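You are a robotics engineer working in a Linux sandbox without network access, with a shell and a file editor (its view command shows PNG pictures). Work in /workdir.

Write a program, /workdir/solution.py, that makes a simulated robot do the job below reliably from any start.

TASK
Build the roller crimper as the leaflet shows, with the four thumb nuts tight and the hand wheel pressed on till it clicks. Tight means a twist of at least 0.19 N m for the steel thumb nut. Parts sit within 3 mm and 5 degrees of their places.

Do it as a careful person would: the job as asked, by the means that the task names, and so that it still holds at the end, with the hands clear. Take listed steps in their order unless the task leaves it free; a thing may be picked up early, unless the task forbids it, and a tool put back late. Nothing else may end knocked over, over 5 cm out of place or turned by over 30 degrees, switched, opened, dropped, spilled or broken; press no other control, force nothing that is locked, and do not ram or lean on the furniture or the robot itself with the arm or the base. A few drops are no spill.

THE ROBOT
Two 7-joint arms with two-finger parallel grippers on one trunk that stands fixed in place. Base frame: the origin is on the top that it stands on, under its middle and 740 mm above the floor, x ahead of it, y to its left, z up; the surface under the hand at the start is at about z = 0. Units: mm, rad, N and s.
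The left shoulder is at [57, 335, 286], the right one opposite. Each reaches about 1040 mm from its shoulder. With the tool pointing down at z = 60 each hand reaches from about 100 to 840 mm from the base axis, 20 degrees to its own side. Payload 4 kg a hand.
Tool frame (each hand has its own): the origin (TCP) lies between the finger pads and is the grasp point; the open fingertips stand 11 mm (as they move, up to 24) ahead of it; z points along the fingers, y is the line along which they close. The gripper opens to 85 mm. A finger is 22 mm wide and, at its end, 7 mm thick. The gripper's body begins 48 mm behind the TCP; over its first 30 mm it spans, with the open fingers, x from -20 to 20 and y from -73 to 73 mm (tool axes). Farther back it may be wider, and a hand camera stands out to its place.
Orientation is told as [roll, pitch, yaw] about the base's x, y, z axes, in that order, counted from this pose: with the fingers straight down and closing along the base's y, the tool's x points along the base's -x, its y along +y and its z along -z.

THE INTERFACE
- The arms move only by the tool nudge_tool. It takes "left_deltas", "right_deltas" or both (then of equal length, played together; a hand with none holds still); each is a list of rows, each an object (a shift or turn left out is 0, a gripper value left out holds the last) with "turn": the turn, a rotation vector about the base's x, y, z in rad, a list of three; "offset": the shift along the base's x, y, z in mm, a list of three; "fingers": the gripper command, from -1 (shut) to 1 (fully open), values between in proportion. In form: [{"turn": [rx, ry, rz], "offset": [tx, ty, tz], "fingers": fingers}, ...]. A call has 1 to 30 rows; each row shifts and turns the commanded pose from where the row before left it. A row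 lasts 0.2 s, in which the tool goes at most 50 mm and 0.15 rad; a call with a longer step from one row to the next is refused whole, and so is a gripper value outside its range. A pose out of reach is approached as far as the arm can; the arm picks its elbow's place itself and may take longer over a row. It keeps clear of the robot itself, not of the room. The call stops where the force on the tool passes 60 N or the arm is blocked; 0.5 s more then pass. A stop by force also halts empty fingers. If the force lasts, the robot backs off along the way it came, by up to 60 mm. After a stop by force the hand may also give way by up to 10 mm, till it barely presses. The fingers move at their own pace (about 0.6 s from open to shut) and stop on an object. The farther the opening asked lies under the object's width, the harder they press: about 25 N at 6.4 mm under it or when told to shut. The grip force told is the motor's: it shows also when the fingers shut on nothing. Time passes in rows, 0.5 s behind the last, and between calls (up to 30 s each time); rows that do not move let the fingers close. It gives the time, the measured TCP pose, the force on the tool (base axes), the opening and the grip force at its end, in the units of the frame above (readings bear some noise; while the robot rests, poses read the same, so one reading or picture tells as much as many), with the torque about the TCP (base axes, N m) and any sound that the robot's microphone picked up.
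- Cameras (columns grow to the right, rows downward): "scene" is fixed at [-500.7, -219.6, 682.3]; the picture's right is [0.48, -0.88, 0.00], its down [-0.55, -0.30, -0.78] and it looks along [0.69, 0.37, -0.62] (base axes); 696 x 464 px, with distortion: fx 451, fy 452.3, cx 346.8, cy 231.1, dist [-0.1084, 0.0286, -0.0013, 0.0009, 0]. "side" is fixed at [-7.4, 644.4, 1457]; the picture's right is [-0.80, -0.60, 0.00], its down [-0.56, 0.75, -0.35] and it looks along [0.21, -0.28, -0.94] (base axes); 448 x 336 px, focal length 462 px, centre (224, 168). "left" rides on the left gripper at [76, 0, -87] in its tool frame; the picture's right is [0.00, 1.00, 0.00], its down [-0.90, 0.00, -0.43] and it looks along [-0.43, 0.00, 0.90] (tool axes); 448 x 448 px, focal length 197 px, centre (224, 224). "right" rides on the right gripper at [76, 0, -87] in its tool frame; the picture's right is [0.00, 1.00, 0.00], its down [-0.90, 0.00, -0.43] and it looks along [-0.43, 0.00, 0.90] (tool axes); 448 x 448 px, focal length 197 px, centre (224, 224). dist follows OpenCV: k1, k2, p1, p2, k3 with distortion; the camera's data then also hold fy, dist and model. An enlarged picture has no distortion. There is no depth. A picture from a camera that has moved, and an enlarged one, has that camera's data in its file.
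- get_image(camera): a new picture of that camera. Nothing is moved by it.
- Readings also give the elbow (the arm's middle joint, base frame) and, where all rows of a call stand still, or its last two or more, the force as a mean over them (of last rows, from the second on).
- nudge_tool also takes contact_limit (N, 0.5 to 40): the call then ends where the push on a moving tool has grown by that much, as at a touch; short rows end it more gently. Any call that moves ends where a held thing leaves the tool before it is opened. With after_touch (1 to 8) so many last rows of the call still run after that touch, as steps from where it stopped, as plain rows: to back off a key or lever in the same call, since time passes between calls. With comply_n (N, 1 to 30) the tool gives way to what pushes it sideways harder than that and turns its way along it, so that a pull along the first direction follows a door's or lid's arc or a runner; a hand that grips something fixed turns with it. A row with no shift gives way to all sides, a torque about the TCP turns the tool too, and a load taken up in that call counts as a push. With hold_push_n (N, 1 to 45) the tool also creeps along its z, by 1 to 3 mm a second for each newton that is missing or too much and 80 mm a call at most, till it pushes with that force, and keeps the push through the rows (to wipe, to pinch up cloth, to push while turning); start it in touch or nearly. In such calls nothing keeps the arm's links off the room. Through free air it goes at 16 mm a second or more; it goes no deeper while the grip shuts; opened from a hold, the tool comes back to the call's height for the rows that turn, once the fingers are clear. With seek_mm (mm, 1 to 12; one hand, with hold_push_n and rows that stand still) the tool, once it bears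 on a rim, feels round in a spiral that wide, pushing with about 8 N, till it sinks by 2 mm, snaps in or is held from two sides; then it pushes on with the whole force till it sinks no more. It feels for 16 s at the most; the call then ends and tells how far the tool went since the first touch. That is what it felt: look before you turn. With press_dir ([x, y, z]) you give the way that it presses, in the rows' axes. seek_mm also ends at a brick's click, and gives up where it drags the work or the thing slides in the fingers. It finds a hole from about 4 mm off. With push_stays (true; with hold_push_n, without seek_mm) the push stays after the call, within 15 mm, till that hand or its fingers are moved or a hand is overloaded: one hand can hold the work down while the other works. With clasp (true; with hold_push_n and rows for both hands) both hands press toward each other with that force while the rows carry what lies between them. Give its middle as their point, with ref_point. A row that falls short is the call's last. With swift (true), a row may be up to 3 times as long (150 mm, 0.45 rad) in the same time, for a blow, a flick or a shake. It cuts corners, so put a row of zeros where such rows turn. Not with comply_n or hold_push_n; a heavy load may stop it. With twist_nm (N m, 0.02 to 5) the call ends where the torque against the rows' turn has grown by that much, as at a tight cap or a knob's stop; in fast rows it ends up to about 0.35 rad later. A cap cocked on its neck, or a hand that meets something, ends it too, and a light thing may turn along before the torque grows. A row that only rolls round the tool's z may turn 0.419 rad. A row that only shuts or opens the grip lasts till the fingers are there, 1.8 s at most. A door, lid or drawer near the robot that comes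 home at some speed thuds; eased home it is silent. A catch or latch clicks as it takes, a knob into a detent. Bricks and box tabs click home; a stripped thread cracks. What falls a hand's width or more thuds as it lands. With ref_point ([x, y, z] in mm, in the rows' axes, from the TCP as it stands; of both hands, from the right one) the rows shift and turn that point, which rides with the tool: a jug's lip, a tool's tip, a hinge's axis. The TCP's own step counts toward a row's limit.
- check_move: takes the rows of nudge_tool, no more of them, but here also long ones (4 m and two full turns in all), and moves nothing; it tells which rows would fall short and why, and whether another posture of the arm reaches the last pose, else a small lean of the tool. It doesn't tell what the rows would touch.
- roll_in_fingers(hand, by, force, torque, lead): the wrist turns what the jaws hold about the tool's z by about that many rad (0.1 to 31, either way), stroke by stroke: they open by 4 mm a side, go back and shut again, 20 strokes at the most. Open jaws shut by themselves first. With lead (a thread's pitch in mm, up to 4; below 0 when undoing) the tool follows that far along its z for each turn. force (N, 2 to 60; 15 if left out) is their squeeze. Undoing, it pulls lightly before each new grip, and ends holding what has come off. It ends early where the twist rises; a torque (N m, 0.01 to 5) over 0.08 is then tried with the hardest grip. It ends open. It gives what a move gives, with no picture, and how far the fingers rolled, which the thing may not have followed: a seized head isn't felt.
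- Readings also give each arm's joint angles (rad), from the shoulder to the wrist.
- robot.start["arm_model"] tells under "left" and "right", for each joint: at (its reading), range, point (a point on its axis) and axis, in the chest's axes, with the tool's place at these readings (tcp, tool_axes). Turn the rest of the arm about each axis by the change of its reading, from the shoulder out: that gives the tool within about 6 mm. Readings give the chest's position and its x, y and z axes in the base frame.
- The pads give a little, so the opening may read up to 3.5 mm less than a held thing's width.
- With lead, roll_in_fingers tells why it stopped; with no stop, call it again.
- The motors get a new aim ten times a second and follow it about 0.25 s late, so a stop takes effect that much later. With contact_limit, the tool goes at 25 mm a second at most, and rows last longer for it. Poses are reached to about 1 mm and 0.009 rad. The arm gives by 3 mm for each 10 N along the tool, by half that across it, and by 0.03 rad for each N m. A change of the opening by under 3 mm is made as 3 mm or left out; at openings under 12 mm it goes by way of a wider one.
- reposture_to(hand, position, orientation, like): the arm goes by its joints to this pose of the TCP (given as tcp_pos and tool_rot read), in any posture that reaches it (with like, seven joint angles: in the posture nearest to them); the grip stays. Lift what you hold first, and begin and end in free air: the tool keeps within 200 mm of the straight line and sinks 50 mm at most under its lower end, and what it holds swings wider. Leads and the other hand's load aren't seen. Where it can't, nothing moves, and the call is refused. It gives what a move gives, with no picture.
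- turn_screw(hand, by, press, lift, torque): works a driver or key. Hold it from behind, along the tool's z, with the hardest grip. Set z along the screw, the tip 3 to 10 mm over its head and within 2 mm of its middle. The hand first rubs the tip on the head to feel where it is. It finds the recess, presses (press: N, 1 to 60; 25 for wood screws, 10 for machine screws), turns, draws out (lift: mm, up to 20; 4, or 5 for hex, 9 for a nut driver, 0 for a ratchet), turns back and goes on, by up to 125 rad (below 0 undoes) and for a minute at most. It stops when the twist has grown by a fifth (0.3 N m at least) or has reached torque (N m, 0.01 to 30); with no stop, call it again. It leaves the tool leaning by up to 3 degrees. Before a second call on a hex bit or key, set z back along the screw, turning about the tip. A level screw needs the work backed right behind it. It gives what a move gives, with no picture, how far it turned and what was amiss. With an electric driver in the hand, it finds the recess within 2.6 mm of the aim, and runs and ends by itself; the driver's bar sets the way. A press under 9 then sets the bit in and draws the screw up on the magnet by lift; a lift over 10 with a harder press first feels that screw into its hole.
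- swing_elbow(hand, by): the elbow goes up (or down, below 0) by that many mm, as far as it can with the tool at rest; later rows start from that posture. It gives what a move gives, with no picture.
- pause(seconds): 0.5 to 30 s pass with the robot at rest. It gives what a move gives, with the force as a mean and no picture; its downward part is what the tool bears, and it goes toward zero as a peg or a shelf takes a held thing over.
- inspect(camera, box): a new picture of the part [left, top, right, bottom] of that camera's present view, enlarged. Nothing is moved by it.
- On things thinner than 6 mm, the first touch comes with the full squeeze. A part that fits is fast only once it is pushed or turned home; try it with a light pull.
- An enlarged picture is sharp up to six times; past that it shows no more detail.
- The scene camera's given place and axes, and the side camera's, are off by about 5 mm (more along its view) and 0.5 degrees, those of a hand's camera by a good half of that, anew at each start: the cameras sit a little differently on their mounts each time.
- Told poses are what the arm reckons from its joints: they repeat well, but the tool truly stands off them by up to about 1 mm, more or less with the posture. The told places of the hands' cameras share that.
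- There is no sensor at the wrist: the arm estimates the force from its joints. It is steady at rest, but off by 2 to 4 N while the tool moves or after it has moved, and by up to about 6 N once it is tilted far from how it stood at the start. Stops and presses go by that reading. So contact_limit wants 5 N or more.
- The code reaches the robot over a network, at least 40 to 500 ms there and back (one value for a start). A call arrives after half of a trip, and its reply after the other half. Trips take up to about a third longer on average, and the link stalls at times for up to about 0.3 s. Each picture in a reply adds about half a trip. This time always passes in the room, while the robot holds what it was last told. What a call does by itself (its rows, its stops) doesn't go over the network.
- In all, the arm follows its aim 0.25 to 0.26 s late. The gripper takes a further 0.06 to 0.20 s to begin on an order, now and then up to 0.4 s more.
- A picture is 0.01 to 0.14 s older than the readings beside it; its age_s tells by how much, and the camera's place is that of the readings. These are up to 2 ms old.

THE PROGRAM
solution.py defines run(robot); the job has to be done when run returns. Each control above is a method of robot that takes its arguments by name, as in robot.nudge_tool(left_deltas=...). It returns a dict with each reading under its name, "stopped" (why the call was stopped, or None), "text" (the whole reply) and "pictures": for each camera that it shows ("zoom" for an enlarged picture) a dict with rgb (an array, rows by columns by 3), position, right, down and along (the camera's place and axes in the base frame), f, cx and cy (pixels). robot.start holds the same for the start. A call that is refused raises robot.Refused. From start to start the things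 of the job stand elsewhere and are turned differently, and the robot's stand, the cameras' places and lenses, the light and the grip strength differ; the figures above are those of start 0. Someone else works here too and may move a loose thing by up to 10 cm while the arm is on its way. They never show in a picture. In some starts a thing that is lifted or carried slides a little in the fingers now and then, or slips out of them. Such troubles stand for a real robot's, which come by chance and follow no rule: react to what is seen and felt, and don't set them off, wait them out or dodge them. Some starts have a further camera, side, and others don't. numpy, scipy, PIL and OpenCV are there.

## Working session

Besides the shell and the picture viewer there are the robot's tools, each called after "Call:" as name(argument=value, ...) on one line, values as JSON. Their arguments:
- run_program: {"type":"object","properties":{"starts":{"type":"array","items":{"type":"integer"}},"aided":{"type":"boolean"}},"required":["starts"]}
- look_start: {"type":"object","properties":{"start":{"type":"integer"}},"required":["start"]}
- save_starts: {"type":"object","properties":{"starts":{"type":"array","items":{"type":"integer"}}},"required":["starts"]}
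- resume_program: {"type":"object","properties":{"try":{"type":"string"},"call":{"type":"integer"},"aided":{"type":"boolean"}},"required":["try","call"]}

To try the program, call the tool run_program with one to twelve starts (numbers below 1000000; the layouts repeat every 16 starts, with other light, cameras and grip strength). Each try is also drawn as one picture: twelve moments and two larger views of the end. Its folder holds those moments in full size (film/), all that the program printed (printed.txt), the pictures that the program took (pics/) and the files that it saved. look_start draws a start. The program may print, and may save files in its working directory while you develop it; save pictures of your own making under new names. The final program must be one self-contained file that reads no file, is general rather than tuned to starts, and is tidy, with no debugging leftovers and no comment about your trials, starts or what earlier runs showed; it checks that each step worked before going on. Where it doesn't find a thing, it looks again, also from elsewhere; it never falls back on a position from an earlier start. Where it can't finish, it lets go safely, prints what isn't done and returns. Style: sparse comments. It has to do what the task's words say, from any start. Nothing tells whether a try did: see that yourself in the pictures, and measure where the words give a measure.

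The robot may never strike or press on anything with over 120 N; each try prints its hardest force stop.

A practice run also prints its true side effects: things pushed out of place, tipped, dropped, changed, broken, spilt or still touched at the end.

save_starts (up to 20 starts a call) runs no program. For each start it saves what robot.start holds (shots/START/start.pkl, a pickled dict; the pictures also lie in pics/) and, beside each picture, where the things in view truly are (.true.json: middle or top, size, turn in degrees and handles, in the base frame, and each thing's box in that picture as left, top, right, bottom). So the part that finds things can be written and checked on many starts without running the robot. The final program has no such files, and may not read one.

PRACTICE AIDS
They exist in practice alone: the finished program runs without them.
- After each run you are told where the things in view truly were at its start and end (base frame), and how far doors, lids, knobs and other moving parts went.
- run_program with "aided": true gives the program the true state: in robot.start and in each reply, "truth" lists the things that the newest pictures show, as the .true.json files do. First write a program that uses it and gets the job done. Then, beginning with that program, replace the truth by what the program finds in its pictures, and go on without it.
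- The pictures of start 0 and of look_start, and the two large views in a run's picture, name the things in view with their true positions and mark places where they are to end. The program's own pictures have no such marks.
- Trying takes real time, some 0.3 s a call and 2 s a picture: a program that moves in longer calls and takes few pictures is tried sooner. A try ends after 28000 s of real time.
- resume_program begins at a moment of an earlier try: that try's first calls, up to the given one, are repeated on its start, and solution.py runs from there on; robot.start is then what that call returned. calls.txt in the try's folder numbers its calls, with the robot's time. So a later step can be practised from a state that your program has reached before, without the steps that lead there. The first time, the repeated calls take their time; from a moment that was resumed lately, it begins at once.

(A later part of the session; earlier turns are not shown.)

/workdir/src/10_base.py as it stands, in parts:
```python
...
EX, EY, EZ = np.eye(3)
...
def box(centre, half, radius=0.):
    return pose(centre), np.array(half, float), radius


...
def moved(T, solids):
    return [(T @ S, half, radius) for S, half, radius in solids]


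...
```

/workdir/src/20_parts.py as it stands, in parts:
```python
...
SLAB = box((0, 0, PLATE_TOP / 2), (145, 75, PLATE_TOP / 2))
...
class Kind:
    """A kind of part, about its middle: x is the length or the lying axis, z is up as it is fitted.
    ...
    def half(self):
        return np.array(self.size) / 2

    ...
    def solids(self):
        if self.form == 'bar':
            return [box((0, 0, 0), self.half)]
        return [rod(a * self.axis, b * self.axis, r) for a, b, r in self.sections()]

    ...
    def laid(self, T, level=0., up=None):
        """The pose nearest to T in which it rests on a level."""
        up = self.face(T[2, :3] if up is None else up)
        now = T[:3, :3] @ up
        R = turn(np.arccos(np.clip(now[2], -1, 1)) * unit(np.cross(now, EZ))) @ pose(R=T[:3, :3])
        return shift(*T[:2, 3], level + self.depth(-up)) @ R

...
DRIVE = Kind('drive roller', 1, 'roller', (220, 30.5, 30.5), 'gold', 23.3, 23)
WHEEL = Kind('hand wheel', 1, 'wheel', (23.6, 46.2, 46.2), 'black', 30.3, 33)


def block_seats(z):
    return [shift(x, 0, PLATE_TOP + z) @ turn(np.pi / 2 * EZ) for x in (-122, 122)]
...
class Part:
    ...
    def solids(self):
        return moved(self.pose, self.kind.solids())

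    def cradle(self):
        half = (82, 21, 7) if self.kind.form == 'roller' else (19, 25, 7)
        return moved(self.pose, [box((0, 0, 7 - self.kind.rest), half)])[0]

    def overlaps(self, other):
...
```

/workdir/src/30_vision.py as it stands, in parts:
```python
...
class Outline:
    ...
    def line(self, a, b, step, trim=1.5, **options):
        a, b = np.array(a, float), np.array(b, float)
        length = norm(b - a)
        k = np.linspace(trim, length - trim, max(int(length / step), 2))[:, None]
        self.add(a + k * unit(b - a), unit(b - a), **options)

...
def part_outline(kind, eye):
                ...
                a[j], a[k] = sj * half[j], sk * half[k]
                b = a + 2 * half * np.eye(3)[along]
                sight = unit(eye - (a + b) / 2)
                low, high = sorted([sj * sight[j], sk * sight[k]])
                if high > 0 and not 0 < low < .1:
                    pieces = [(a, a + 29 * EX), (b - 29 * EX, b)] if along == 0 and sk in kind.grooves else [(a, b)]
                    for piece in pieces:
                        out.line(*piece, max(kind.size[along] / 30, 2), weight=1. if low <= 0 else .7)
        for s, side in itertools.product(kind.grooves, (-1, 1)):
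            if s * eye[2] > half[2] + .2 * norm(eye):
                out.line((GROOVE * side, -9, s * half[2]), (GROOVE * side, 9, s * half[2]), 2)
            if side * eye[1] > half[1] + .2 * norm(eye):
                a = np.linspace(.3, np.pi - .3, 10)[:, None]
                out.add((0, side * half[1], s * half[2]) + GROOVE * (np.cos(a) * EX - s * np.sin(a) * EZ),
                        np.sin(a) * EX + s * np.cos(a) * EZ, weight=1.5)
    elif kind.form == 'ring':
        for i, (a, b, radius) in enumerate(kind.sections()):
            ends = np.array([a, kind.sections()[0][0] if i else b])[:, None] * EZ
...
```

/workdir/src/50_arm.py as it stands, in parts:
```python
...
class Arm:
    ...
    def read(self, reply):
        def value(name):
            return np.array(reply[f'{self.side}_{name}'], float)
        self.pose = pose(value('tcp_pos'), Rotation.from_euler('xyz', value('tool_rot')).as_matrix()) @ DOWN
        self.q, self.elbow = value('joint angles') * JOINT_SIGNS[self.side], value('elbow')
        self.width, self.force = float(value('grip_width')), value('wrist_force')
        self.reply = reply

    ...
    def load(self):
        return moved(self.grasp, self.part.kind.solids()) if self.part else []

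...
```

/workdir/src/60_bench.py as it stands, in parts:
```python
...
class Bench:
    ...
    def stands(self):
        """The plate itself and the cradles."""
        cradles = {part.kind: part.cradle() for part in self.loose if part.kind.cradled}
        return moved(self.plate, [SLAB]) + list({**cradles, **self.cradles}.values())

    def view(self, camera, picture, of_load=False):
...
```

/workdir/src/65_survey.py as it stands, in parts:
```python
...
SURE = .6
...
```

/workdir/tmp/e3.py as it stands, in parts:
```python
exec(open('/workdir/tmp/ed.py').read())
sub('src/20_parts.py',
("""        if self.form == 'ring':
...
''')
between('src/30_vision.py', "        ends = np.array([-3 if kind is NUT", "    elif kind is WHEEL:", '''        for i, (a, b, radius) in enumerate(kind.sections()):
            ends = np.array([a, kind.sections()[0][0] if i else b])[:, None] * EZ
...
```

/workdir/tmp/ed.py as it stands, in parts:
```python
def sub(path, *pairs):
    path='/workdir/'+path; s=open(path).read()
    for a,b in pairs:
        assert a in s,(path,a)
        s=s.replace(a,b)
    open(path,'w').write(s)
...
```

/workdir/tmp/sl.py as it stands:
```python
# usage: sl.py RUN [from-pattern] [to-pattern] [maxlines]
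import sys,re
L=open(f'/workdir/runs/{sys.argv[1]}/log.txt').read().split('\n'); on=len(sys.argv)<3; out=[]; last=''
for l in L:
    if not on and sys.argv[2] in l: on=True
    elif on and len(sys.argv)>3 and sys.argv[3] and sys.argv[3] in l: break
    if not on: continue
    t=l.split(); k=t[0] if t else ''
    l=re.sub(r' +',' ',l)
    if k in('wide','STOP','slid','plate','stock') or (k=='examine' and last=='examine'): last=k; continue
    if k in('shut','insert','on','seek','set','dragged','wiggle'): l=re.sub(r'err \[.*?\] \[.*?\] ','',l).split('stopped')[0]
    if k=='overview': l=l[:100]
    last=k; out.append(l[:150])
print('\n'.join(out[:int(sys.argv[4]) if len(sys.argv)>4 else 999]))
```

```bash
cd /workdir && grep -E "^(##|Trying|HARNESS|plan|pass|claim|held|unwind|DONE|FAILED)" runs/034_start2/log.txt | cut -c1-150 | head -120
```

```text
## lower bearing block call 28 t 79.4
plan lower bearing block right [ 492. -191.   13.] 0.22 0.0 40.0 lift True [ 0.  0. 25.]
## lower bearing block call 47 t 115.6
plan lower bearing block left [180. -86.  13.] 0.35 0.0 40.0 lift True [ 0.  0. 25.]
## plain roller call 64 t 149.3
plan plain roller right [313. 334.  23.] 1.22 0.1 52.6 lift True [-1.  0. 17.]
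plan plain roller right [295. 334.  23.] 1.09 0.1 52.6 lift True [-1.  0. 17.]
HARNESS lets go plain roller seat [370.11 151.    66.45]
Trying again: let go plain roller seat.
## plain roller call 81 t 181.6
claim [-1.5  -0.84  0.22]
## double bearing block call 87 t 193.6
plan double bearing block left [492. -17.  15.] 0.12 0.0 32.0 lift True [ 0.  0. 28.]
HARNESS lets go double bearing block lift [476.74 -15.41 126.99]
Trying again: let go double bearing block lift.
## double bearing block call 99 t 219.5
plan double bearing block left [448.   2.  23.] 6.04 0.01 40.0 lift False [-5.  0. 21.]
pass on [241.21 -29.75  15.  ] [0. 0. 1.]
Trying again: the double bearing block needs a new look.
## double bearing block call 122 t 258.7
plan double bearing block left [240. -31.  15.] 0.17 0.0 40.0 lift True [ 0.  0. 28.]
## double bearing block call 148 t 300.1
plan double bearing block left [ 240. -330.   15.] 0.67 0.0 40.0 lift True [ 0.  0. 28.]
Trying again: the double bearing block could not be picked up where it lay.
## double bearing block call 156 t 314.8
plan double bearing block right [ 185. -388.   15.] 3.18 0.4 40.0 lift True [ 4.  0. 30.]
## drive roller call 188 t 370.4
plan drive roller left [370. 422.  23.] 0.27 0.0 52.6 lift True [ 0.  0. 16.]
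HARNESS lets go drive roller lift [371.04 413.87 175.91]
Trying again: let go drive roller lift.
## drive roller call 199 t 387.0
plan drive roller left [358. 373.  15.] 15.01 0.0 32.0 drag False [123.   0.  22.]
Trying again: the drive roller could not be picked up where it lay.
## drive roller call 321 t 708.4
plan drive roller left [358. 373.  15.] 15.91 0.3 32.0 drag False [126.   0.  24.]
Trying again: the drive roller could not be picked up where it lay.
## drive roller call 470 t 1133.8
unwind left [-0.04 -0.38  1.13  1.85  0.35  1.47 -0.48]
plan drive roller left [348. 396.  15.] 15.44 0.1 32.0 drag False [124.  -0.  23.]
Trying again: the drive roller could not be picked up where it lay.
## drive roller call 629 t 1571.8
plan drive roller left [347. 399.  15.] 16.21 0.4 24.0 drag False [127.   0.  24.]
plan drive roller left [358. 401.  15.] 15.31 0.1 24.0 drag False [-124.   -0.   23.]
plan drive roller left [350. 399.  15.] 16.21 0.4 24.0 drag False [127.  -0.  24.]
plan drive roller left [357. 400.  15.] 15.61 0.2 24.0 drag False [-125.   -0.   23.]
Trying again: the drive roller could not be picked up where it lay.
## drive roller call 751 t 1849.2
unwind left [ 0.76 -0.26  1.09  1.84  0.23  1.43 -0.3 ]
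unwind left [-0.4  -0.09 -0.97  1.8  -0.08  1.4   0.14]
plan drive roller left [348. 396.  15.] 16.21 0.4 24.0 drag False [127.   0.  24.]
plan drive roller left [355. 400.  15.] 15.75 0.2 24.0 drag False [-121.   -0.   24.]
plan drive roller left [348. 397.  15.] 16.21 0.4 24.0 drag False [127.  -0.  24.]
plan drive roller left [354. 400.  15.] 16.21 0.4 24.0 drag False [-127.   -0.   24.]
Trying again: the drive roller could not be picked up where it lay.
## drive roller call 914 t 2311.7
plan drive roller left [361. 367.  15.] 8.49 0.4 34.6 lift True [27.  0. 23.]
## bearing cap call 1072 t 2768.7
plan bearing cap left [ 355. -286.   14.] 0.16 0.0 40.0 lift True [ 0.  0. 28.]
## bearing cap call 1089 t 2794.8
plan bearing cap right [ 541. -268.   14.] 0.36 0.0 40.0 lift True [ 0.  0. 28.]
## spring bush call 1106 t 2818.8
plan spring bush left [227.  49.   8.] 0.01 0.0 38.0 lift True [ 0.  0. 19.]
HARNESS lets go spring bush lift [232.72  49.16 116.02]
Trying again: let go spring bush lift.
## spring bush call 1117 t 2845.0
plan spring bush left [235.  -5.   7.] 0.51 0.45 38.0 turn True [-21.   0.  14.]
pass on [191.36  -4.45   8.  ] [-1.  0.  0.]
## spring bush call 1141 t 2891.4
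plan spring bush left [191.  -4.   8.] 0.01 0.6 38.0 turn True [-20.   0.  17.]
pass on [191.36  -4.45   8.  ] [-1.  0.  0.]
## spring bush call 1154 t 2918.8
plan spring bush left [191.  -4.   8.] 4.01 0.6 38.0 turn True [-20.   0.  17.]
pass on [191.51  20.55   8.  ] [-1.  0.  0.]
## spring bush call 1167 t 2947.9
plan spring bush left [192.  21.   8.] 0.75 0.6 38.0 turn True [-20.   0.  17.]
pass on [191.51  20.55   8.  ] [-1.  0.  0.]
## spring bush call 1179 t 2974.9
plan spring bush left [192.  21.   8.] 4.75 0.6 38.0 turn True [-20.   0.  17.]
pass on [216.51  20.4    8.  ] [-1.  0.  0.]
## spring bush call 1191 t 3004.2
plan spring bush left [217.  20.   8.] 0.47 0.6 30.0 turn True [-20.   0.  17.]
pass on [216.51  20.4    8.  ] [-1.  0.  0.]
## spring bush call 1203 t 3032.4
plan spring bush right [217.  20.   8.] 0.52 0.6 30.0 turn True [-20.   0.  17.]
pass on [142.11 120.85   8.  ] [0. 0. 1.]
## spring bush call 1219 t 3077.8
plan spring bush left [ 194. -179.    8.] 0.01 0.0 38.0 lift True [ 0.  0. 19.]
## spring bush call 1237 t 3119.1
plan spring bush right [142. 121.   8.] 0.02 0.0 38.0 lift True [ 0.  0. 19.]
## spring bush call 1256 t 3158.4
plan spring bush left [ 481. -135.    8.] 0.03 0.0 38.0 lift True [ 0.  0. 19.]
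## spring bush call 1274 t 3197.3
plan spring bush right [ 433. -122.    8.] 0.03 0.0 38.0 lift True [ 0.  0. 19.]
## thumb nut call 1291 t 3222.6
plan thumb nut left [ 246. -104.    7.] 0.03 0.0 47.0 lift True [ 0.  0. 19.]
HARNESS lets go thumb nut lift [236.43 -98.01 117.6 ]
Trying again: let go thumb nut lift.
## thumb nut call 1302 t 3256.8
plan thumb nut right [ 236. -259.    6.] 0.0 0.6 47.0 turn True [-12.   3. -21.]
## thumb nut call 1345 t 3345.4
plan thumb nut left [441. -81.  12.] 6.01 0.0 47.0 lift False [-14.   4.   0.]
pass on [191.36  -4.45  12.5 ] [-0.97  0.26 -0.  ]
## thumb nut call 1358 t 3383.2
plan thumb nut right [191.  -4.  12.] 0.59 0.45 47.0 turn True [-15.   4.  15.]
pass on [416.06 -55.8    7.  ] [0. 0. 1.]
## thumb nut call 1374 t 3437.2
plan thumb nut left [416. -56.   7.] 0.01 0.0 47.0 lift True [ 0.  0. 19.]
plan thumb nut left [415. -56.   7.] 0.03 0.0 47.0 lift True [ 0. -0. 19.]
## thumb nut call 1394 t 3504.6
plan thumb nut left [351. -35.   7.] 0.21 0.0 47.0 lift True [ 0.  0. 19.]
## thumb nut call 1410 t 3539.7
plan thumb nut right [ 359. -341.    7.] 0.28 0.0 47.0 lift True [ 0.  0. 19.]
## thumb nut call 1426 t 3571.1
plan thumb nut left [ 109. -171.    7.] 0.86 0.1 47.0 lift True [ 1. -0. 20.]
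## hand wheel call 1442 t 3602.2
plan hand wheel left [ 392. -194.   30.] 1.77 0.1 68.2 lift True [ 1.  0. 13.]
plan hand wheel left [ 387. -195.   30.] 0.93 0.1 68.2 lift True [ 1.  0. 13.]
HARNESS lets go hand wheel seat [366.7   -6.04 172.6 ]
Trying again: let go hand wheel seat.
## hand wheel call 1455 t 3629.8
```

```bash
cd /workdir && grep -l "slipped" runs/*/log.txt runs/*/printed.txt 2>/dev/null | head -40; echo; grep -H -B3 "slipped" runs/0{2,3}*/log.txt | grep -E "slipped|STOP" | cut -c1-220 | head -40
```

```text
runs/025_start0/log.txt
runs/025_start11/log.txt
runs/025_start13/log.txt
runs/025_start14/log.txt
runs/025_start3/log.txt
runs/025_start6/log.txt
runs/025_start9/log.txt
runs/026_start4/log.txt
runs/026_start9/log.txt
runs/028_start0/log.txt
runs/028_start8/log.txt
runs/029_start0/log.txt
runs/029_start3/log.txt
runs/029_start8/log.txt
runs/033_start8/log.txt
runs/034_start10/log.txt
runs/034_start11/log.txt
runs/034_start4/log.txt
runs/023_start4/printed.txt
runs/023_start9/printed.txt
runs/025_start0/printed.txt
runs/025_start11/printed.txt
runs/025_start13/printed.txt
runs/025_start14/printed.txt
runs/025_start3/printed.txt
runs/025_start6/printed.txt
runs/025_start9/printed.txt
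runs/026_start9/printed.txt
runs/028_start0/printed.txt
runs/028_start8/printed.txt
runs/029_start0/printed.txt
runs/029_start3/printed.txt
runs/029_start8/printed.txt
runs/033_start8/printed.txt
runs/034_start10/printed.txt
runs/034_start11/printed.txt
runs/034_start4/printed.txt

runs/025_start0/log.txt-   STOP 448.5 err [0. 0. 0.] [ 0.  0. -0.] z 127.3 F [-0.4 -1.5 -0.5] w 0.0 stopped in row 1 (left hand): the held thing left the tool; the commanded pose is now the measured one 
runs/025_start0/log.txt:Trying again: the bearing cap slipped out of the fingers.
runs/025_start11/log.txt-   STOP 238.0 err [0. 0. 0.] [0. 0. 0.] z 137.5 F [-0.3 -1.8 -1.4] w 0.0 stopped in row 4 (left hand): the held thing left the tool; the commanded pose is now the measured one 
runs/025_start11/log.txt:Trying again: the plain roller slipped out of the fingers.
runs/025_start11/log.txt-   STOP 619.0 err [0. 0. 0.] [-0.  0.  0.] z 108.8 F [-0.6  0.8 -2.1] w 0.0 stopped in row 1 (left hand): the held thing left the tool; the commanded pose is now the measured one 
runs/025_start11/log.txt:Trying again: the thumb nut slipped out of the fingers.
runs/025_start11/log.txt-   STOP 644.8 err [0. 0. 0.] [-0. -0. -0.] z 175.1 F [ 0.  -0.5 -2.5] w 0.0 stopped in row 18 (left hand): the held thing left the tool; the commanded pose is now the measured one ['heard: thud']
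runs/025_start11/log.txt:Trying again: the thumb nut slipped out of the fingers.
runs/025_start13/log.txt-   STOP 752.4 err [0. 0. 0.] [-0. -0.  0.] z 184.3 F [ 1.8 -1.1 -0.6] w 0.0 stopped in row 4 (left hand): the held thing left the tool; the commanded pose is now the measured one 
runs/025_start13/log.txt:Trying again: the depth stop slipped out of the fingers.
runs/025_start13/log.txt-   STOP 765.9 err [0. 0. 0.] [-0. -0. -0.] z 187.8 F [ 2.6 -0.3 -0.8] w 0.0 stopped in row 4 (left hand): the held thing left the tool; the commanded pose is now the measured one ['heard: thud']
runs/025_start13/log.txt:Trying again: the depth stop slipped out of the fingers.
runs/025_start14/log.txt-   STOP 711.2 err [0. 0. 0.] [ 0. -0.  0.] z 112.7 F [-1.2  1.3 -0.4] w 0.0 stopped in row 5 (left hand): the held thing left the tool; the commanded pose is now the measured one 
runs/025_start14/log.txt:Trying again: the feed table slipped out of the fingers.
runs/025_start3/log.txt-   STOP 125.1 err [0. 0. 0.] [ 0. -0.  0.] z 172.8 F [-1.3 -0.5 -1.3] w 0.0 stopped in row 4 (left hand): the held thing left the tool; the commanded pose is now the measured one 
runs/025_start3/log.txt:Trying again: the lower bearing block slipped out of the fingers.
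runs/025_start6/log.txt-   STOP 358.5 err [0. 0. 0.] [-0.  0. -0.] z 124.1 F [ 1.  -0.1 -0.9] w 0.0 stopped in row 3 (left hand): the held thing left the tool; the commanded pose is now the measured one 
runs/025_start6/log.txt:Trying again: the bearing cap slipped out of the fingers.
runs/025_start9/log.txt-   STOP 316.7 err [0. 0. 0.] [ 0. -0.  0.] z 142.3 F [-1.6 -0.3 -0.7] w 0.0 stopped in row 4 (left hand): the held thing left the tool; the commanded pose is now the measured one 
runs/025_start9/log.txt:Trying again: the drive roller slipped out of the fingers.
runs/026_start4/log.txt-   STOP 1094.5 err [0. 0. 0.] [-0.  0. -0.] z 122.4 F [0.6 1.  0. ] w 0.0 stopped in row 4 (right hand): the held thing left the tool; the commanded pose is now the measured one 
runs/026_start4/log.txt:Trying again: the lower bearing block slipped out of the fingers.
runs/026_start9/log.txt-   STOP 210.4 err [0. 0. 0.] [-0. -0.  0.] z 120.8 F [-0.4 -1.3  1.8] w 0.0 stopped in row 4 (left hand): the held thing left the tool; the commanded pose is now the measured one 
runs/026_start9/log.txt:Trying again: the plain roller slipped out of the fingers.
runs/026_start9/log.txt-   STOP 316.5 err [0. 0. 0.] [ 0. -0.  0.] z 136.5 F [-0.5  0.  -0.5] w 0.0 stopped in row 4 (left hand): the held thing left the tool; the commanded pose is now the measured one 
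runs/026_start9/log.txt:Trying again: the drive roller slipped out of the fingers.
runs/028_start0/log.txt-   STOP 174.0 err [0. 0. 0.] [ 0.  0. -0.] z 121.8 F [0.8 0.  0.1] w 0.0 stopped in row 4 (right hand): the held thing left the tool; the commanded pose is now the measured one 
runs/028_start0/log.txt:Trying again: the lower bearing block slipped out of the fingers.
runs/028_start8/log.txt-   STOP 115.3 err [0. 0. 0.] [-0.  0.  0.] z 60.0 F [0.4 0.5 4.5] w 0.0 stopped in row 4 (left hand): the force on the tool changed by as much as was asked; the commanded pose now li 
runs/028_start8/log.txt:Trying again: the lower bearing block slipped out of the fingers.
runs/029_start0/log.txt-   STOP 102.2 err [0. 0. 0.] [ 0. -0. -0.] z 119.7 F [ 0.  -0.3 -0.1] w 0.0 stopped in row 4 (left hand): the held thing left the tool; the commanded pose is now the measured one 
runs/029_start0/log.txt:Trying again: the lower bearing block slipped out of the fingers.
runs/029_start3/log.txt-   STOP 391.9 err [0. 0. 0.] [ 0. -0. -0.] z 121.7 F [-0.4  0.1  1.1] w 0.0 stopped in row 4 (right hand): the held thing left the tool; the commanded pose is now the measured one 
runs/029_start3/log.txt:Trying again: the double bearing block slipped out of the fingers.
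runs/029_start8/log.txt-   STOP 424.5 err [0. 0. 0.] [-0. -0.  0.] z 198.7 F [ 1.2 -6.3  1.4] w 0.0 stopped in row 10 (right hand): the held thing left the tool; the commanded pose is now the measured one ['heard: thud']
runs/029_start8/log.txt:Trying again: the spring bush slipped out of the fingers.
runs/029_start8/log.txt-   STOP 1008.8 err [0. 0. 0.] [ 0. -0. -0.] z 174.9 F [ 1.7 -1.6 -0.6] w 0.0 stopped in row 25 (right hand): the held thing left the tool; the commanded pose is now the measured one ['heard: thud'
runs/029_start8/log.txt:Trying again: the spring bush slipped out of the fingers.
runs/033_start8/log.txt-   STOP 1038.9 err [0. 0. 0.] [-0.  0. -0.] z 132.1 F [ 1.2  0.4 -0.4] w 0.0 stopped in row 4 (left hand): the held thing left the tool; the commanded pose is now the measured one 
runs/033_start8/log.txt:Trying again: the depth stop slipped out of the fingers.
```

```bash
cd /workdir && python3 tmp/sl.py 034_start2 "HARNESS lets go drive" "bearing cap" 140
```

```text
HARNESS lets go drive roller lift [371.04 413.87 175.91]
Trying again: let go drive roller lift.
## drive roller call 199 t 387.0
 overview 61 [[552.0, -436.0], [402.0, 326.0], [387.0, 441.0]]
 examine 65 0.52 [0.65 0.32] [358.36 375.25 15.11] [-0. 0. 1.] 
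 examine 71 0.52 [0.62 0.37] [358.31 373.21 14.87] [-0. 0. 1.] 
 overview 76 [[552.0, -436.0], [393.0, 384.0]]
 overview 77 [[552.0, -436.0], [411.0, 391.0], [-8.0, 752.0]]
 examine 81 0.52 [0.65 0.33] [358.5 373.21 15.06] [-0. -0. 1.] 
 examine 87 0.51 [0.59 0.39] [358.15 372.96 14.83] [-0. -0. 1.] 
 overview 90 [[552.0, -436.0], [-8.0, 752.0], [360.0, 407.0]]
 examine 94 0.28 [0.24 0.34] [ 43.03 795.25 15.37] [-0. -0. 1.] 
 overview 97 [[552.0, -436.0], [348.0, 396.0]]
 overview 98 [[552.0, -436.0]]
 examine 102 0.17 [0.23 0.08] [ 381.12 -479.86 15.2 ] [ 0. -0. 1.] 
 overview 105 []
 overview 106 []
 overview 107 []
 overview 108 []
 overview 109 [[403.0, 389.0]]
 overview 110 [[131.0, 794.0], [412.0, 395.0], [-48.0, 650.0]]
 examine 114 0.34 [0.39 0.37] [347.29 792.43 25.37] [-0. -0. 1.] 
 examine 120 0.37 [0.3 0.48] [ 38.82 795.5 15.42] [ 0. -0. 1.] 
 overview 123 []
 overview 124 []
 overview 125 []
 overview 126 [[358.0, 778.0], [415.0, 398.0], [350.0, 455.0]]
 examine 130 0.53 [0.62 0.39] [358.28 374.17 14.66] [-0. 0. 1.] 
 examine 136 0.5 [0.6 0.34] [358.11 372.86 14.88] [ 0. -0. 1.] 
 examine 142 0.39 [0.35 0.44] [554.9 787.61 15.34] [-0. -0. 1.] 
 overview 145 []
 overview 146 []
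plan drive roller left [358. 373. 15.] 15.01 0.0 32.0 drag False [123. 0. 22.]
 fitted 147 0.51 0.64 [ 7.41 1.77 -0. ]
 shut 705.7 z 37.1 F [0.6 0.5 0.2] w 15.6 
Trying again: the drive roller could not be picked up where it lay.
## drive roller call 321 t 708.4
 overview 148 [[404.0, 387.0]]
 examine 152 0.5 [0.63 0.31] [358.58 372.89 14.92] [-0. -0. 1.] 
 examine 158 0.5 [0.61 0.34] [358.22 372.44 14.62] [-0. 0. 1.] 
 overview 161 [[385.0, 394.0]]
 examine 165 0.46 [0.57 0.29] [358.28 372.41 14.69] [0. 0. 1.] 
 examine 171 0.51 [0.61 0.37] [358.18 372.58 14.78] [0. 0. 1.] 
 overview 174 [[351.0, 397.0], [113.0, 756.0]]
 overview 175 [[113.0, 756.0], [397.0, 390.0]]
 examine 179 0.4 [0.39 0.4 ] [310.85 785.37 15.3 ] [-0. -0. 1.] 
 overview 182 [[351.0, 395.0]]
 overview 183 []
 overview 184 []
 overview 185 []
 overview 186 [[623.0, 787.0], [283.0, 799.0], [141.0, 796.0]]
 examine 190 0.42 [0.43 0.41] [515.56 790.31 15.31] [-0. -0. 1.] 
 examine 196 0.37 [0.39 0.33] [566.65 787.71 15.19] [ 0. -0. 1.] 
 examine 202 0.41 [0.41 0.41] [439.45 789.86 15.25] [-0. -0. 1.] 
 examine 208 0.28 [0.29 0.28] [658.62 789.2 15.24] [-0. -0. 1.] 
 examine 214 0.27 [0.24 0.31] [601.64 786.65 15.39] [-0. -0. 1.] 
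 overview 217 [[246.0, 779.0], [134.0, 785.0], [410.0, 394.0], [-48.0, 649.0]]
 examine 221 0.42 [0.4 0.44] [523.82 787.24 15.22] [ 0. -0. 1.] 
 examine 227 0.34 [0.38 0.29] [552.31 787.2 15.38] [-0. 0. 1.] 
 examine 233 0.23 [0.28 0.16] [ 26.29 795.83 15.36] [0. 0. 1.] 
 overview 236 []
 overview 237 [[-23.0, 790.0]]
 examine 241 0.29 [0.35 0.21] [ 0.17 787.38 15.34] [-0. 0. 1.] 
 overview 244 [[402.0, 388.0], [360.0, 449.0]]
 overview 248 [[-54.0, 274.0], [324.0, 370.0]]
 examine 252 0.53 [0.65 0.36] [358.06 372.45 14.74] [-0. -0. 1.] 
 examine 258 0.5 [0.61 0.35] [358.12 372.42 14.62] [0. 0. 1.] 
 examine 264 0.25 [0.36 0.15] [-71.31 -11.7 23.38] [0. 0. 1.] 
plan drive roller left [358. 373. 15.] 15.91 0.3 32.0 drag False [126. 0. 24.]
 fitted 267 0.48 0.81 [ 5.92 1.6 -0. ]
 shut 1127.5 z 39.2 F [-0.3 -0.8 -1.2] w 9.8 
 dragged [-15.31 36.96 4. ] 1130.3 z 43.9 F [ 2.1 -1.9 -4.1] w 9.8 
Trying again: the drive roller could not be picked up where it lay.
## drive roller call 470 t 1133.8
 overview 268 [[419.0, 419.0], [168.0, 769.0]]
 examine 272 0.49 [0.54 0.42] [346.07 403.88 14.91] [-0. -0. 1.] 
 examine 278 0.54 [0.55 0.54] [346.9 402.16 15.14] [-0. -0. 1.] 
 overview 281 [[168.0, 769.0], [353.0, 412.0]]
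 examine 285 0.58 [0.6 0.55] [348.12 397.06 14.86] [0. 0. 1.] 
 examine 291 0.57 [0.61 0.51] [348.45 396.31 14.67] [-0. -0. 1.] 
 overview 294 [[168.0, 769.0], [385.0, 414.0]]
 examine 298 0.34 [0.31 0.38] [339.42 784.69 15.29] [-0. 0. 1.] 
 overview 301 [[376.0, 407.0]]
 overview 302 [[333.0, 412.0]]
 examine 306 0.55 [0.59 0.5 ] [348.11 397.04 14.83] [0. 0. 1.] 
 examine 312 0.54 [0.56 0.5 ] [347.61 398.42 14.81] [-0. 0. 1.] 
 overview 315 []
 overview 316 [[314.0, 405.0]]
 overview 317 []
 overview 318 []
 overview 319 []
 overview 320 [[244.0, 777.0], [141.0, 778.0], [382.0, 416.0], [-48.0, 649.0]]
 examine 324 0.4 [0.46 0.37] [-67.95 788.21 23.36] [-0. -0. 1.] 
 examine 330 0.41 [0.4 0.42] [436.73 787.23 15.31] [-0. -0. 1.] 
 examine 336 0.41 [0.33 0.53] [143.34 799.21 15.38] [-0. -0. 1.] 
 examine 342 0.24 [0.28 0.18] [ 5.14 795.36 15.25] [-0. -0. 1.] 
 overview 345 [[-56.0, -359.0]]
 examine 349 0.2 [0.3 0.03] [ -63.43 -394.22 15.29] [-0. 0. 1.] 
 overview 352 [[359.0, 779.0], [385.0, 420.0]]
 examine 356 0.39 [0.35 0.45] [589.39 787.71 15.27] [0. 0. 1.] 
 overview 359 [[-55.0, 364.0]]
 examine 363 0.23 [0.33 0.08] [-74.76 459.47 15.29] [ 0. -0. 1.] 
 overview 366 [[-30.0, 794.0]]
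unwind left [-0.04 -0.38 1.13 1.85 0.35 1.47 -0.48]
 examine 370 0.27 [0.31 0.19] [ 40.47 787.06 15.34] [ 0. -0. 1.] 
 overview 373 [[276.0, 369.0]]
 examine 377 0.63 [0.68 0.54] [348.05 398.77 14.75] [ 0. -0. 1.] 
 examine 383 0.55 [0.56 0.55] [346.82 402.02 15.09] [0. 0. 1.] 
plan drive roller left [348. 396. 15.] 15.44 0.1 32.0 drag False [124. -0. 23.]
 fitted 386 0.54 0.64 [6.58 3.02 0. ]
 shut 1568.9 z 38.0 F [ 0.8 0.4 -0.9] w 15.6 
Trying again: the drive roller could not be picked up where it lay.
## drive roller call 629 t 1571.8
 overview 387 [[498.0, 532.0], [383.0, 420.0]]
 examine 391 0.56 [0.58 0.52] [348.33 397.25 14.78] [-0. -0. 1.] 
 examine 397 0.52 [0.56 0.46] [348.15 397.62 14.89] [-0. -0. 1.] 
 overview 400 [[498.0, 532.0], [368.0, 402.0]]
 examine 404 0.51 [0.56 0.45] [346.82 402.74 15.12] [-0. -0. 1.] 
 examine 410 0.55 [0.6 0.47] [348.12 396.64 14.68] [-0. 0. 1.] 
 overview 415 [[375.0, 413.0]]
 overview 416 [[375.0, 406.0]]
 overview 417 [[314.0, 408.0]]
 examine 421 0.52 [0.57 0.45] [347.67 396.37 15.09] [-0. 0. 1.] 
 examine 427 0.56 [0.59 0.5 ] [347.28 399.03 14.77] [-0. 0. 1.] 
 overview 430 []
 overview 431 [[320.0, 407.0]]
 overview 432 []
 overview 433 []
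 overview 434 []
 overview 435 [[177.0, 779.0], [371.0, 416.0], [-48.0, 650.0]]
 examine 439 0.35 [0.35 0.42] [422.85 787.42 23.33] [-0. -0. 1.] 
 examine 445 0.36 [0.32 0.42] [ 93.49 796.74 15.35] [0. 0. 1.] 
 overview 448 []
 overview 449 [[402.0, 426.0]]
 overview 450 []
 overview 451 [[385.0, 412.0]]
 overview 452 []
 overview 453 [[276.0, 370.0]]
 examine 457 0.62 [0.64 0.59] [348.75 396.69 14.67] [-0. -0. 1.] 
 examine 463 0.54 [0.58 0.48] [347.38 400.45 14.78] [-0. -0. 1.] 
```

```bash
cd /workdir && W=268 python3 tmp/t11.py 034_start2:3,4,7,9,12 2>&1 | cut -c1-200
```

```text
034_start2 3 double b 0.91 [0.98 0.72] [ 185.  -388.5   15.4] [-0.  0.  1.]    2s
034_start2 4 drive ro 0.52 [0.65 0.32] [358.4 375.3  15.1] [-0.  0.  1.]    8s
034_start2 7 drive ro 0.51 [0.59 0.39] [358.1 373.   14.8] [-0. -0.  1.]    9s
034_start2 9 drive ro 0.17 [0.23 0.08] [ 381.1 -479.9   15.2] [ 0. -0.  1.]    7s
034_start2 12 drive ro 0.53 [0.62 0.39] [358.3 374.2  14.7] [-0.  0.  1.]    5s
```

View /workdir/tmp/a.png

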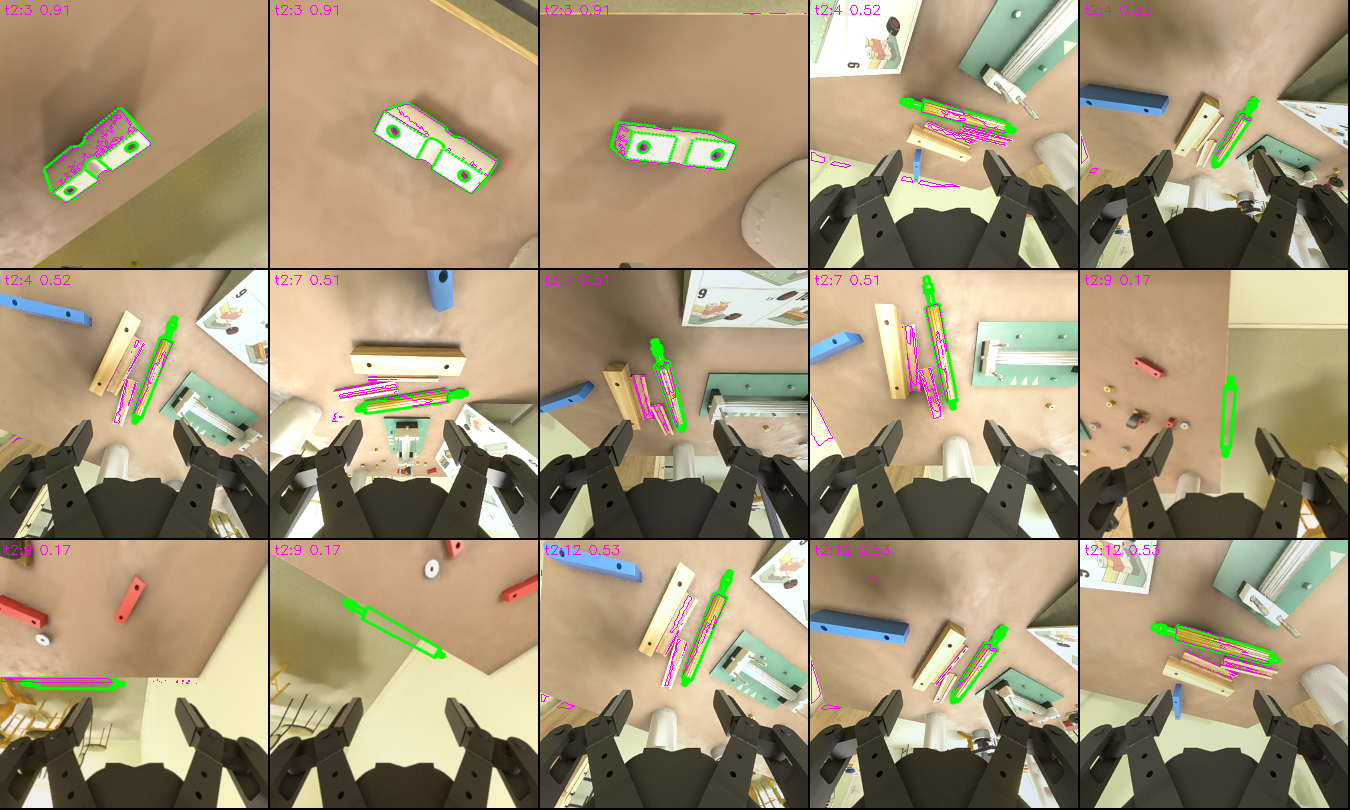

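```bash
cd /workdir && python3 - <<'E'
import pickle,numpy as np
for r in ('034_start1','034_start10','034_start11','034_start2','034_start4','034_start5'):
    C=pickle.load(open(f'runs/{r}/cases.pkl','rb'))
    print(r,len(C),[(i,c['kind'][:5],c['point'][:2].round().astype(int).tolist()) for i,c in enumerate(C) if c['kind'] in('drive roller','plain roller','feed table','depth stop','hand wheel')][:14])
E
ls -d runs/*/cases.pkl | wc -l; ls runs/*/cases.pkl; ls tmp/*.pkl 2>/dev/null
```

```text
034_start1 86 [(0, 'plain', [399, 342]), (1, 'drive', [407, 606]), (2, 'drive', [378, 590]), (3, 'drive', [388, 589]), (4, 'drive', [369, 588]), (5, 'drive', [283, 594]), (6, 'drive', [368, 588]), (7, 'drive', [297, 584]), (8, 'drive', [369, 588]), (9, 'drive', [422, 584]), (10, 'drive', [347, 594]), (11, 'drive', [389, 592]), (12, 'drive', [358, 588]), (13, 'drive', [-50, 777])]
034_start10 36 [(4, 'drive', [421, 455]), (5, 'drive', [395, 460]), (6, 'drive', [452, 449]), (7, 'drive', [395, 458]), (8, 'drive', [306, 472]), (9, 'drive', [395, 459]), (10, 'drive', [309, 469]), (11, 'drive', [395, 459]), (12, 'drive', [425, 453]), (13, 'drive', [395, 459]), (14, 'drive', [421, 454]), (15, 'drive', [395, 459]), (16, 'drive', [473, 359]), (17, 'drive', [395, 459])]
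034_start11 22 [(1, 'plain', [363, 278]), (2, 'drive', [315, 500]), (3, 'drive', [160, 383]), (4, 'drive', [183, 385]), (5, 'drive', [242, 394]), (6, 'drive', [182, 388]), (7, 'drive', [243, 395]), (8, 'drive', [183, 386]), (9, 'drive', [266, 397]), (10, 'drive', [185, 385]), (11, 'drive', [268, 488]), (12, 'drive', [242, 393]), (13, 'drive', [250, 519]), (14, 'drive', [351, 445])]
034_start2 98 [(0, 'plain', [367, 149]), (4, 'drive', [385, 440]), (5, 'drive', [358, 375]), (6, 'drive', [414, 386]), (7, 'drive', [359, 373]), (8, 'drive', [-34, 772]), (9, 'drive', [558, -483]), (10, 'drive', [140, 782]), (11, 'drive', [-62, 653]), (12, 'drive', [368, 463]), (13, 'drive', [358, 374]), (14, 'drive', [354, 781]), (15, 'drive', [392, 385]), (16, 'drive', [359, 373])]
034_start4 8 [(7, 'feed ', [327, 303])]
034_start5 25 [(1, 'plain', [410, 321]), (3, 'drive', [352, 443]), (4, 'drive', [364, 466]), (5, 'drive', [325, 437]), (6, 'drive', [362, 464]), (7, 'drive', [416, 537]), (8, 'drive', [362, 469]), (9, 'drive', [424, 536]), (10, 'drive', [367, 481]), (11, 'drive', [57, 785]), (12, 'drive', [29, 783]), (13, 'drive', [359, 434]), (14, 'drive', [368, 440]), (15, 'drive', [341, 424])]
22
runs/026_start1/cases.pkl
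runs/026_start2/cases.pkl
runs/026_start4/cases.pkl
runs/026_start5/cases.pkl
runs/026_start7/cases.pkl
runs/026_start9/cases.pkl
runs/028_start0/cases.pkl
runs/028_start15/cases.pkl
runs/028_start3/cases.pkl
runs/028_start7/cases.pkl
runs/028_start8/cases.pkl
runs/029_start0/cases.pkl
runs/029_start15/cases.pkl
runs/029_start3/cases.pkl
runs/029_start8/cases.pkl
runs/033_start8/cases.pkl
runs/034_start1/cases.pkl
runs/034_start10/cases.pkl
runs/034_start11/cases.pkl
runs/034_start2/cases.pkl
runs/034_start4/cases.pkl
runs/034_start5/cases.pkl
tmp/c1.pkl
tmp/cache0.pkl
tmp/cache1.pkl
tmp/cache10.pkl
tmp/cache11.pkl
tmp/cache12.pkl
tmp/cache13.pkl
tmp/cache14.pkl
tmp/cache15.pkl
tmp/cache2.pkl
tmp/cache3.pkl
tmp/cache4.pkl
tmp/cache5.pkl
tmp/cache6.pkl
tmp/cache7.pkl
tmp/cache8.pkl
tmp/cache9.pkl
```

```bash
cd /workdir && W=335 python3 tmp/t11.py 034_start1:2 034_start10:5 034_start11:4 034_start5:4 2>&1 | cut -c1-200
```

```text
034_start1 2 drive ro 0.56 [0.5  0.65] [357.  587.   15.3] [-0.  0.  1.]    9s
034_start10 5 drive ro 0.53 [0.61 0.41] [394.9 458.   14. ] [-0.  0.  1.]    8s
034_start11 4 drive ro 0.43 [0.61 0.17] [241.8 394.1  15.2] [0. 0. 1.]    9s
034_start5 4 drive ro 0.44 [0.53 0.38] [362.5 463.9  23.6] [0. 0. 1.]    7s
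```

View /workdir/tmp/a.png

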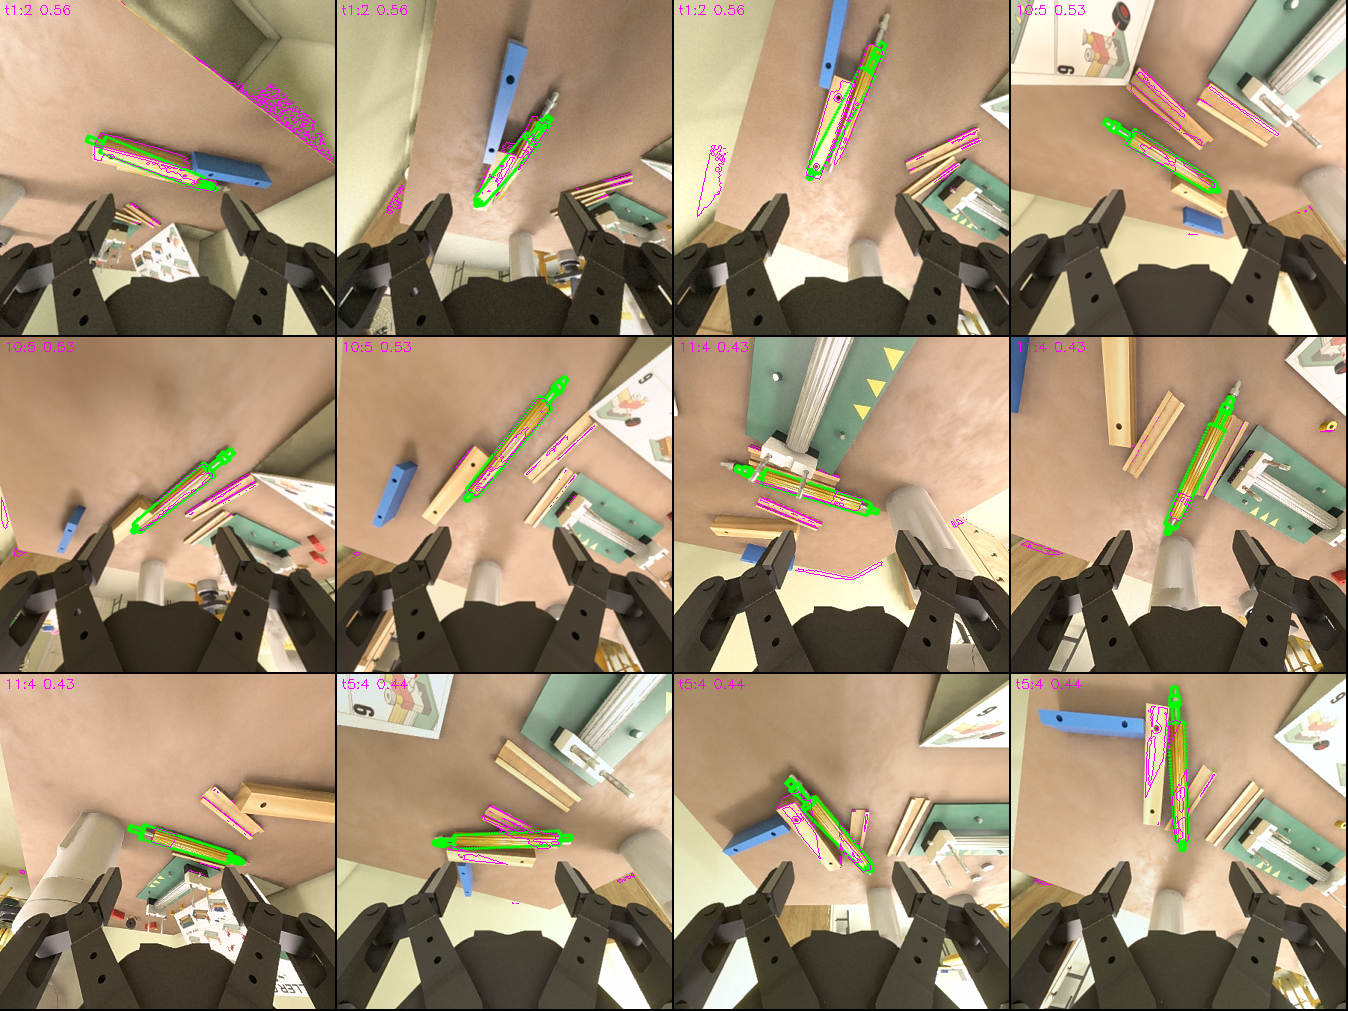

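```bash
cd /workdir && cp -r src tmp/src_v3 && cat tmp/ed.py && python3 - <<'E'
exec(open('/workdir/tmp/ed.py').read())
sub('src/20_parts.py',
("""WHEEL = Kind('hand wheel', 1, 'wheel', (23.6, 46.2, 46.2), 'black', 30.3, 33)
""","""WHEEL = Kind('hand wheel', 1, 'wheel', (23.6, 46.2, 46.2), 'black', 30.3, 33)
CRADLE = Kind('roller cradle', 2, 'bar', (158, 34, 14), 'wood', 7, 0)
SADDLE = Kind('wheel cradle', 1, 'bar', (32, 42, 14), 'wood', 7, 0)
"""),
("""        half = (82, 21, 7) if self.kind.form == 'roller' else (19, 25, 7)
        return moved(self.pose, [box((0, 0, 7 - self.kind.rest), half)])[0]
""","""        kind = SADDLE if self.kind is WHEEL else CRADLE
        return Part(kind, kind.laid(self.pose, 0, EZ))
"""))
sub('src/30_vision.py',
("""        for s, side in itertools.product(kind.grooves, (-1, 1)):
""","""        if kind is CRADLE:
            for y in (-8.5, 8.5):
                out.line((-half[0], y, half[2]), (half[0], y, half[2]), 5)
        for s, side in itertools.product(kind.grooves, (-1, 1)):
"""))
sub('src/60_bench.py',
("""        return moved(self.plate, [SLAB]) + list({**cradles, **self.cradles}.values())
""","""        solids = [cradle.solids()[0] for cradle in {**cradles, **self.cradles}.values() if cradle.score > SURE]
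        return moved(self.plate, [SLAB]) + [(T, half + (3, 4, 0), 0) for T, half, _ in solids]
"""))
E
grep -n "cradles\|stands()" src/*.py | cut -c1-170
```

```text
def sub(path, *pairs):
    path='/workdir/'+path; s=open(path).read()
    for a,b in pairs:
        assert a in s,(path,a)
        s=s.replace(a,b)
    open(path,'w').write(s)
def between(path,a,b,new):
    path='/workdir/'+path; s=open(path).read(); i=s.index(a); j=len(s) if b is None else s.index(b,i)
    open(path,'w').write(s[:i]+new+s[j:])
src/60_bench.py:15:        self.loose, self.fitted, self.cradles = [], [], {}
src/60_bench.py:29:        """The plate itself and the cradles."""
src/60_bench.py:30:        cradles = {part.kind: part.cradle() for part in self.loose if part.kind.cradled}
src/60_bench.py:31:        solids = [cradle.solids()[0] for cradle in {**cradles, **self.cradles}.values() if cradle.score > SURE]
src/65_survey.py:89:            known = moved(self.plate, MARKS) + [s for s in self.stands()[1:] if s is not self.cradles.get(kind)]
src/70_handle.py:48:        """Whether the hand at this pose is clear of the table, the plate and the cradles."""
src/70_handle.py:49:        ground = [TABLETOP, *self.stands()]
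src/70_handle.py:156:            self.cradles.setdefault(part.kind, part.cradle())
src/70_handle.py:169:            return spacing(others + self.stands()[1:], body, shift(*way)) - 100 * (room < 0) - .1 * abs(way @ axis)
src/70_handle.py:230:        room = distance(scenery + self.stands(), self.cells)
src/70_handle.py:240:                places = [T for T in places if spacing(scenery + self.stands(), body, T) > 25]
```

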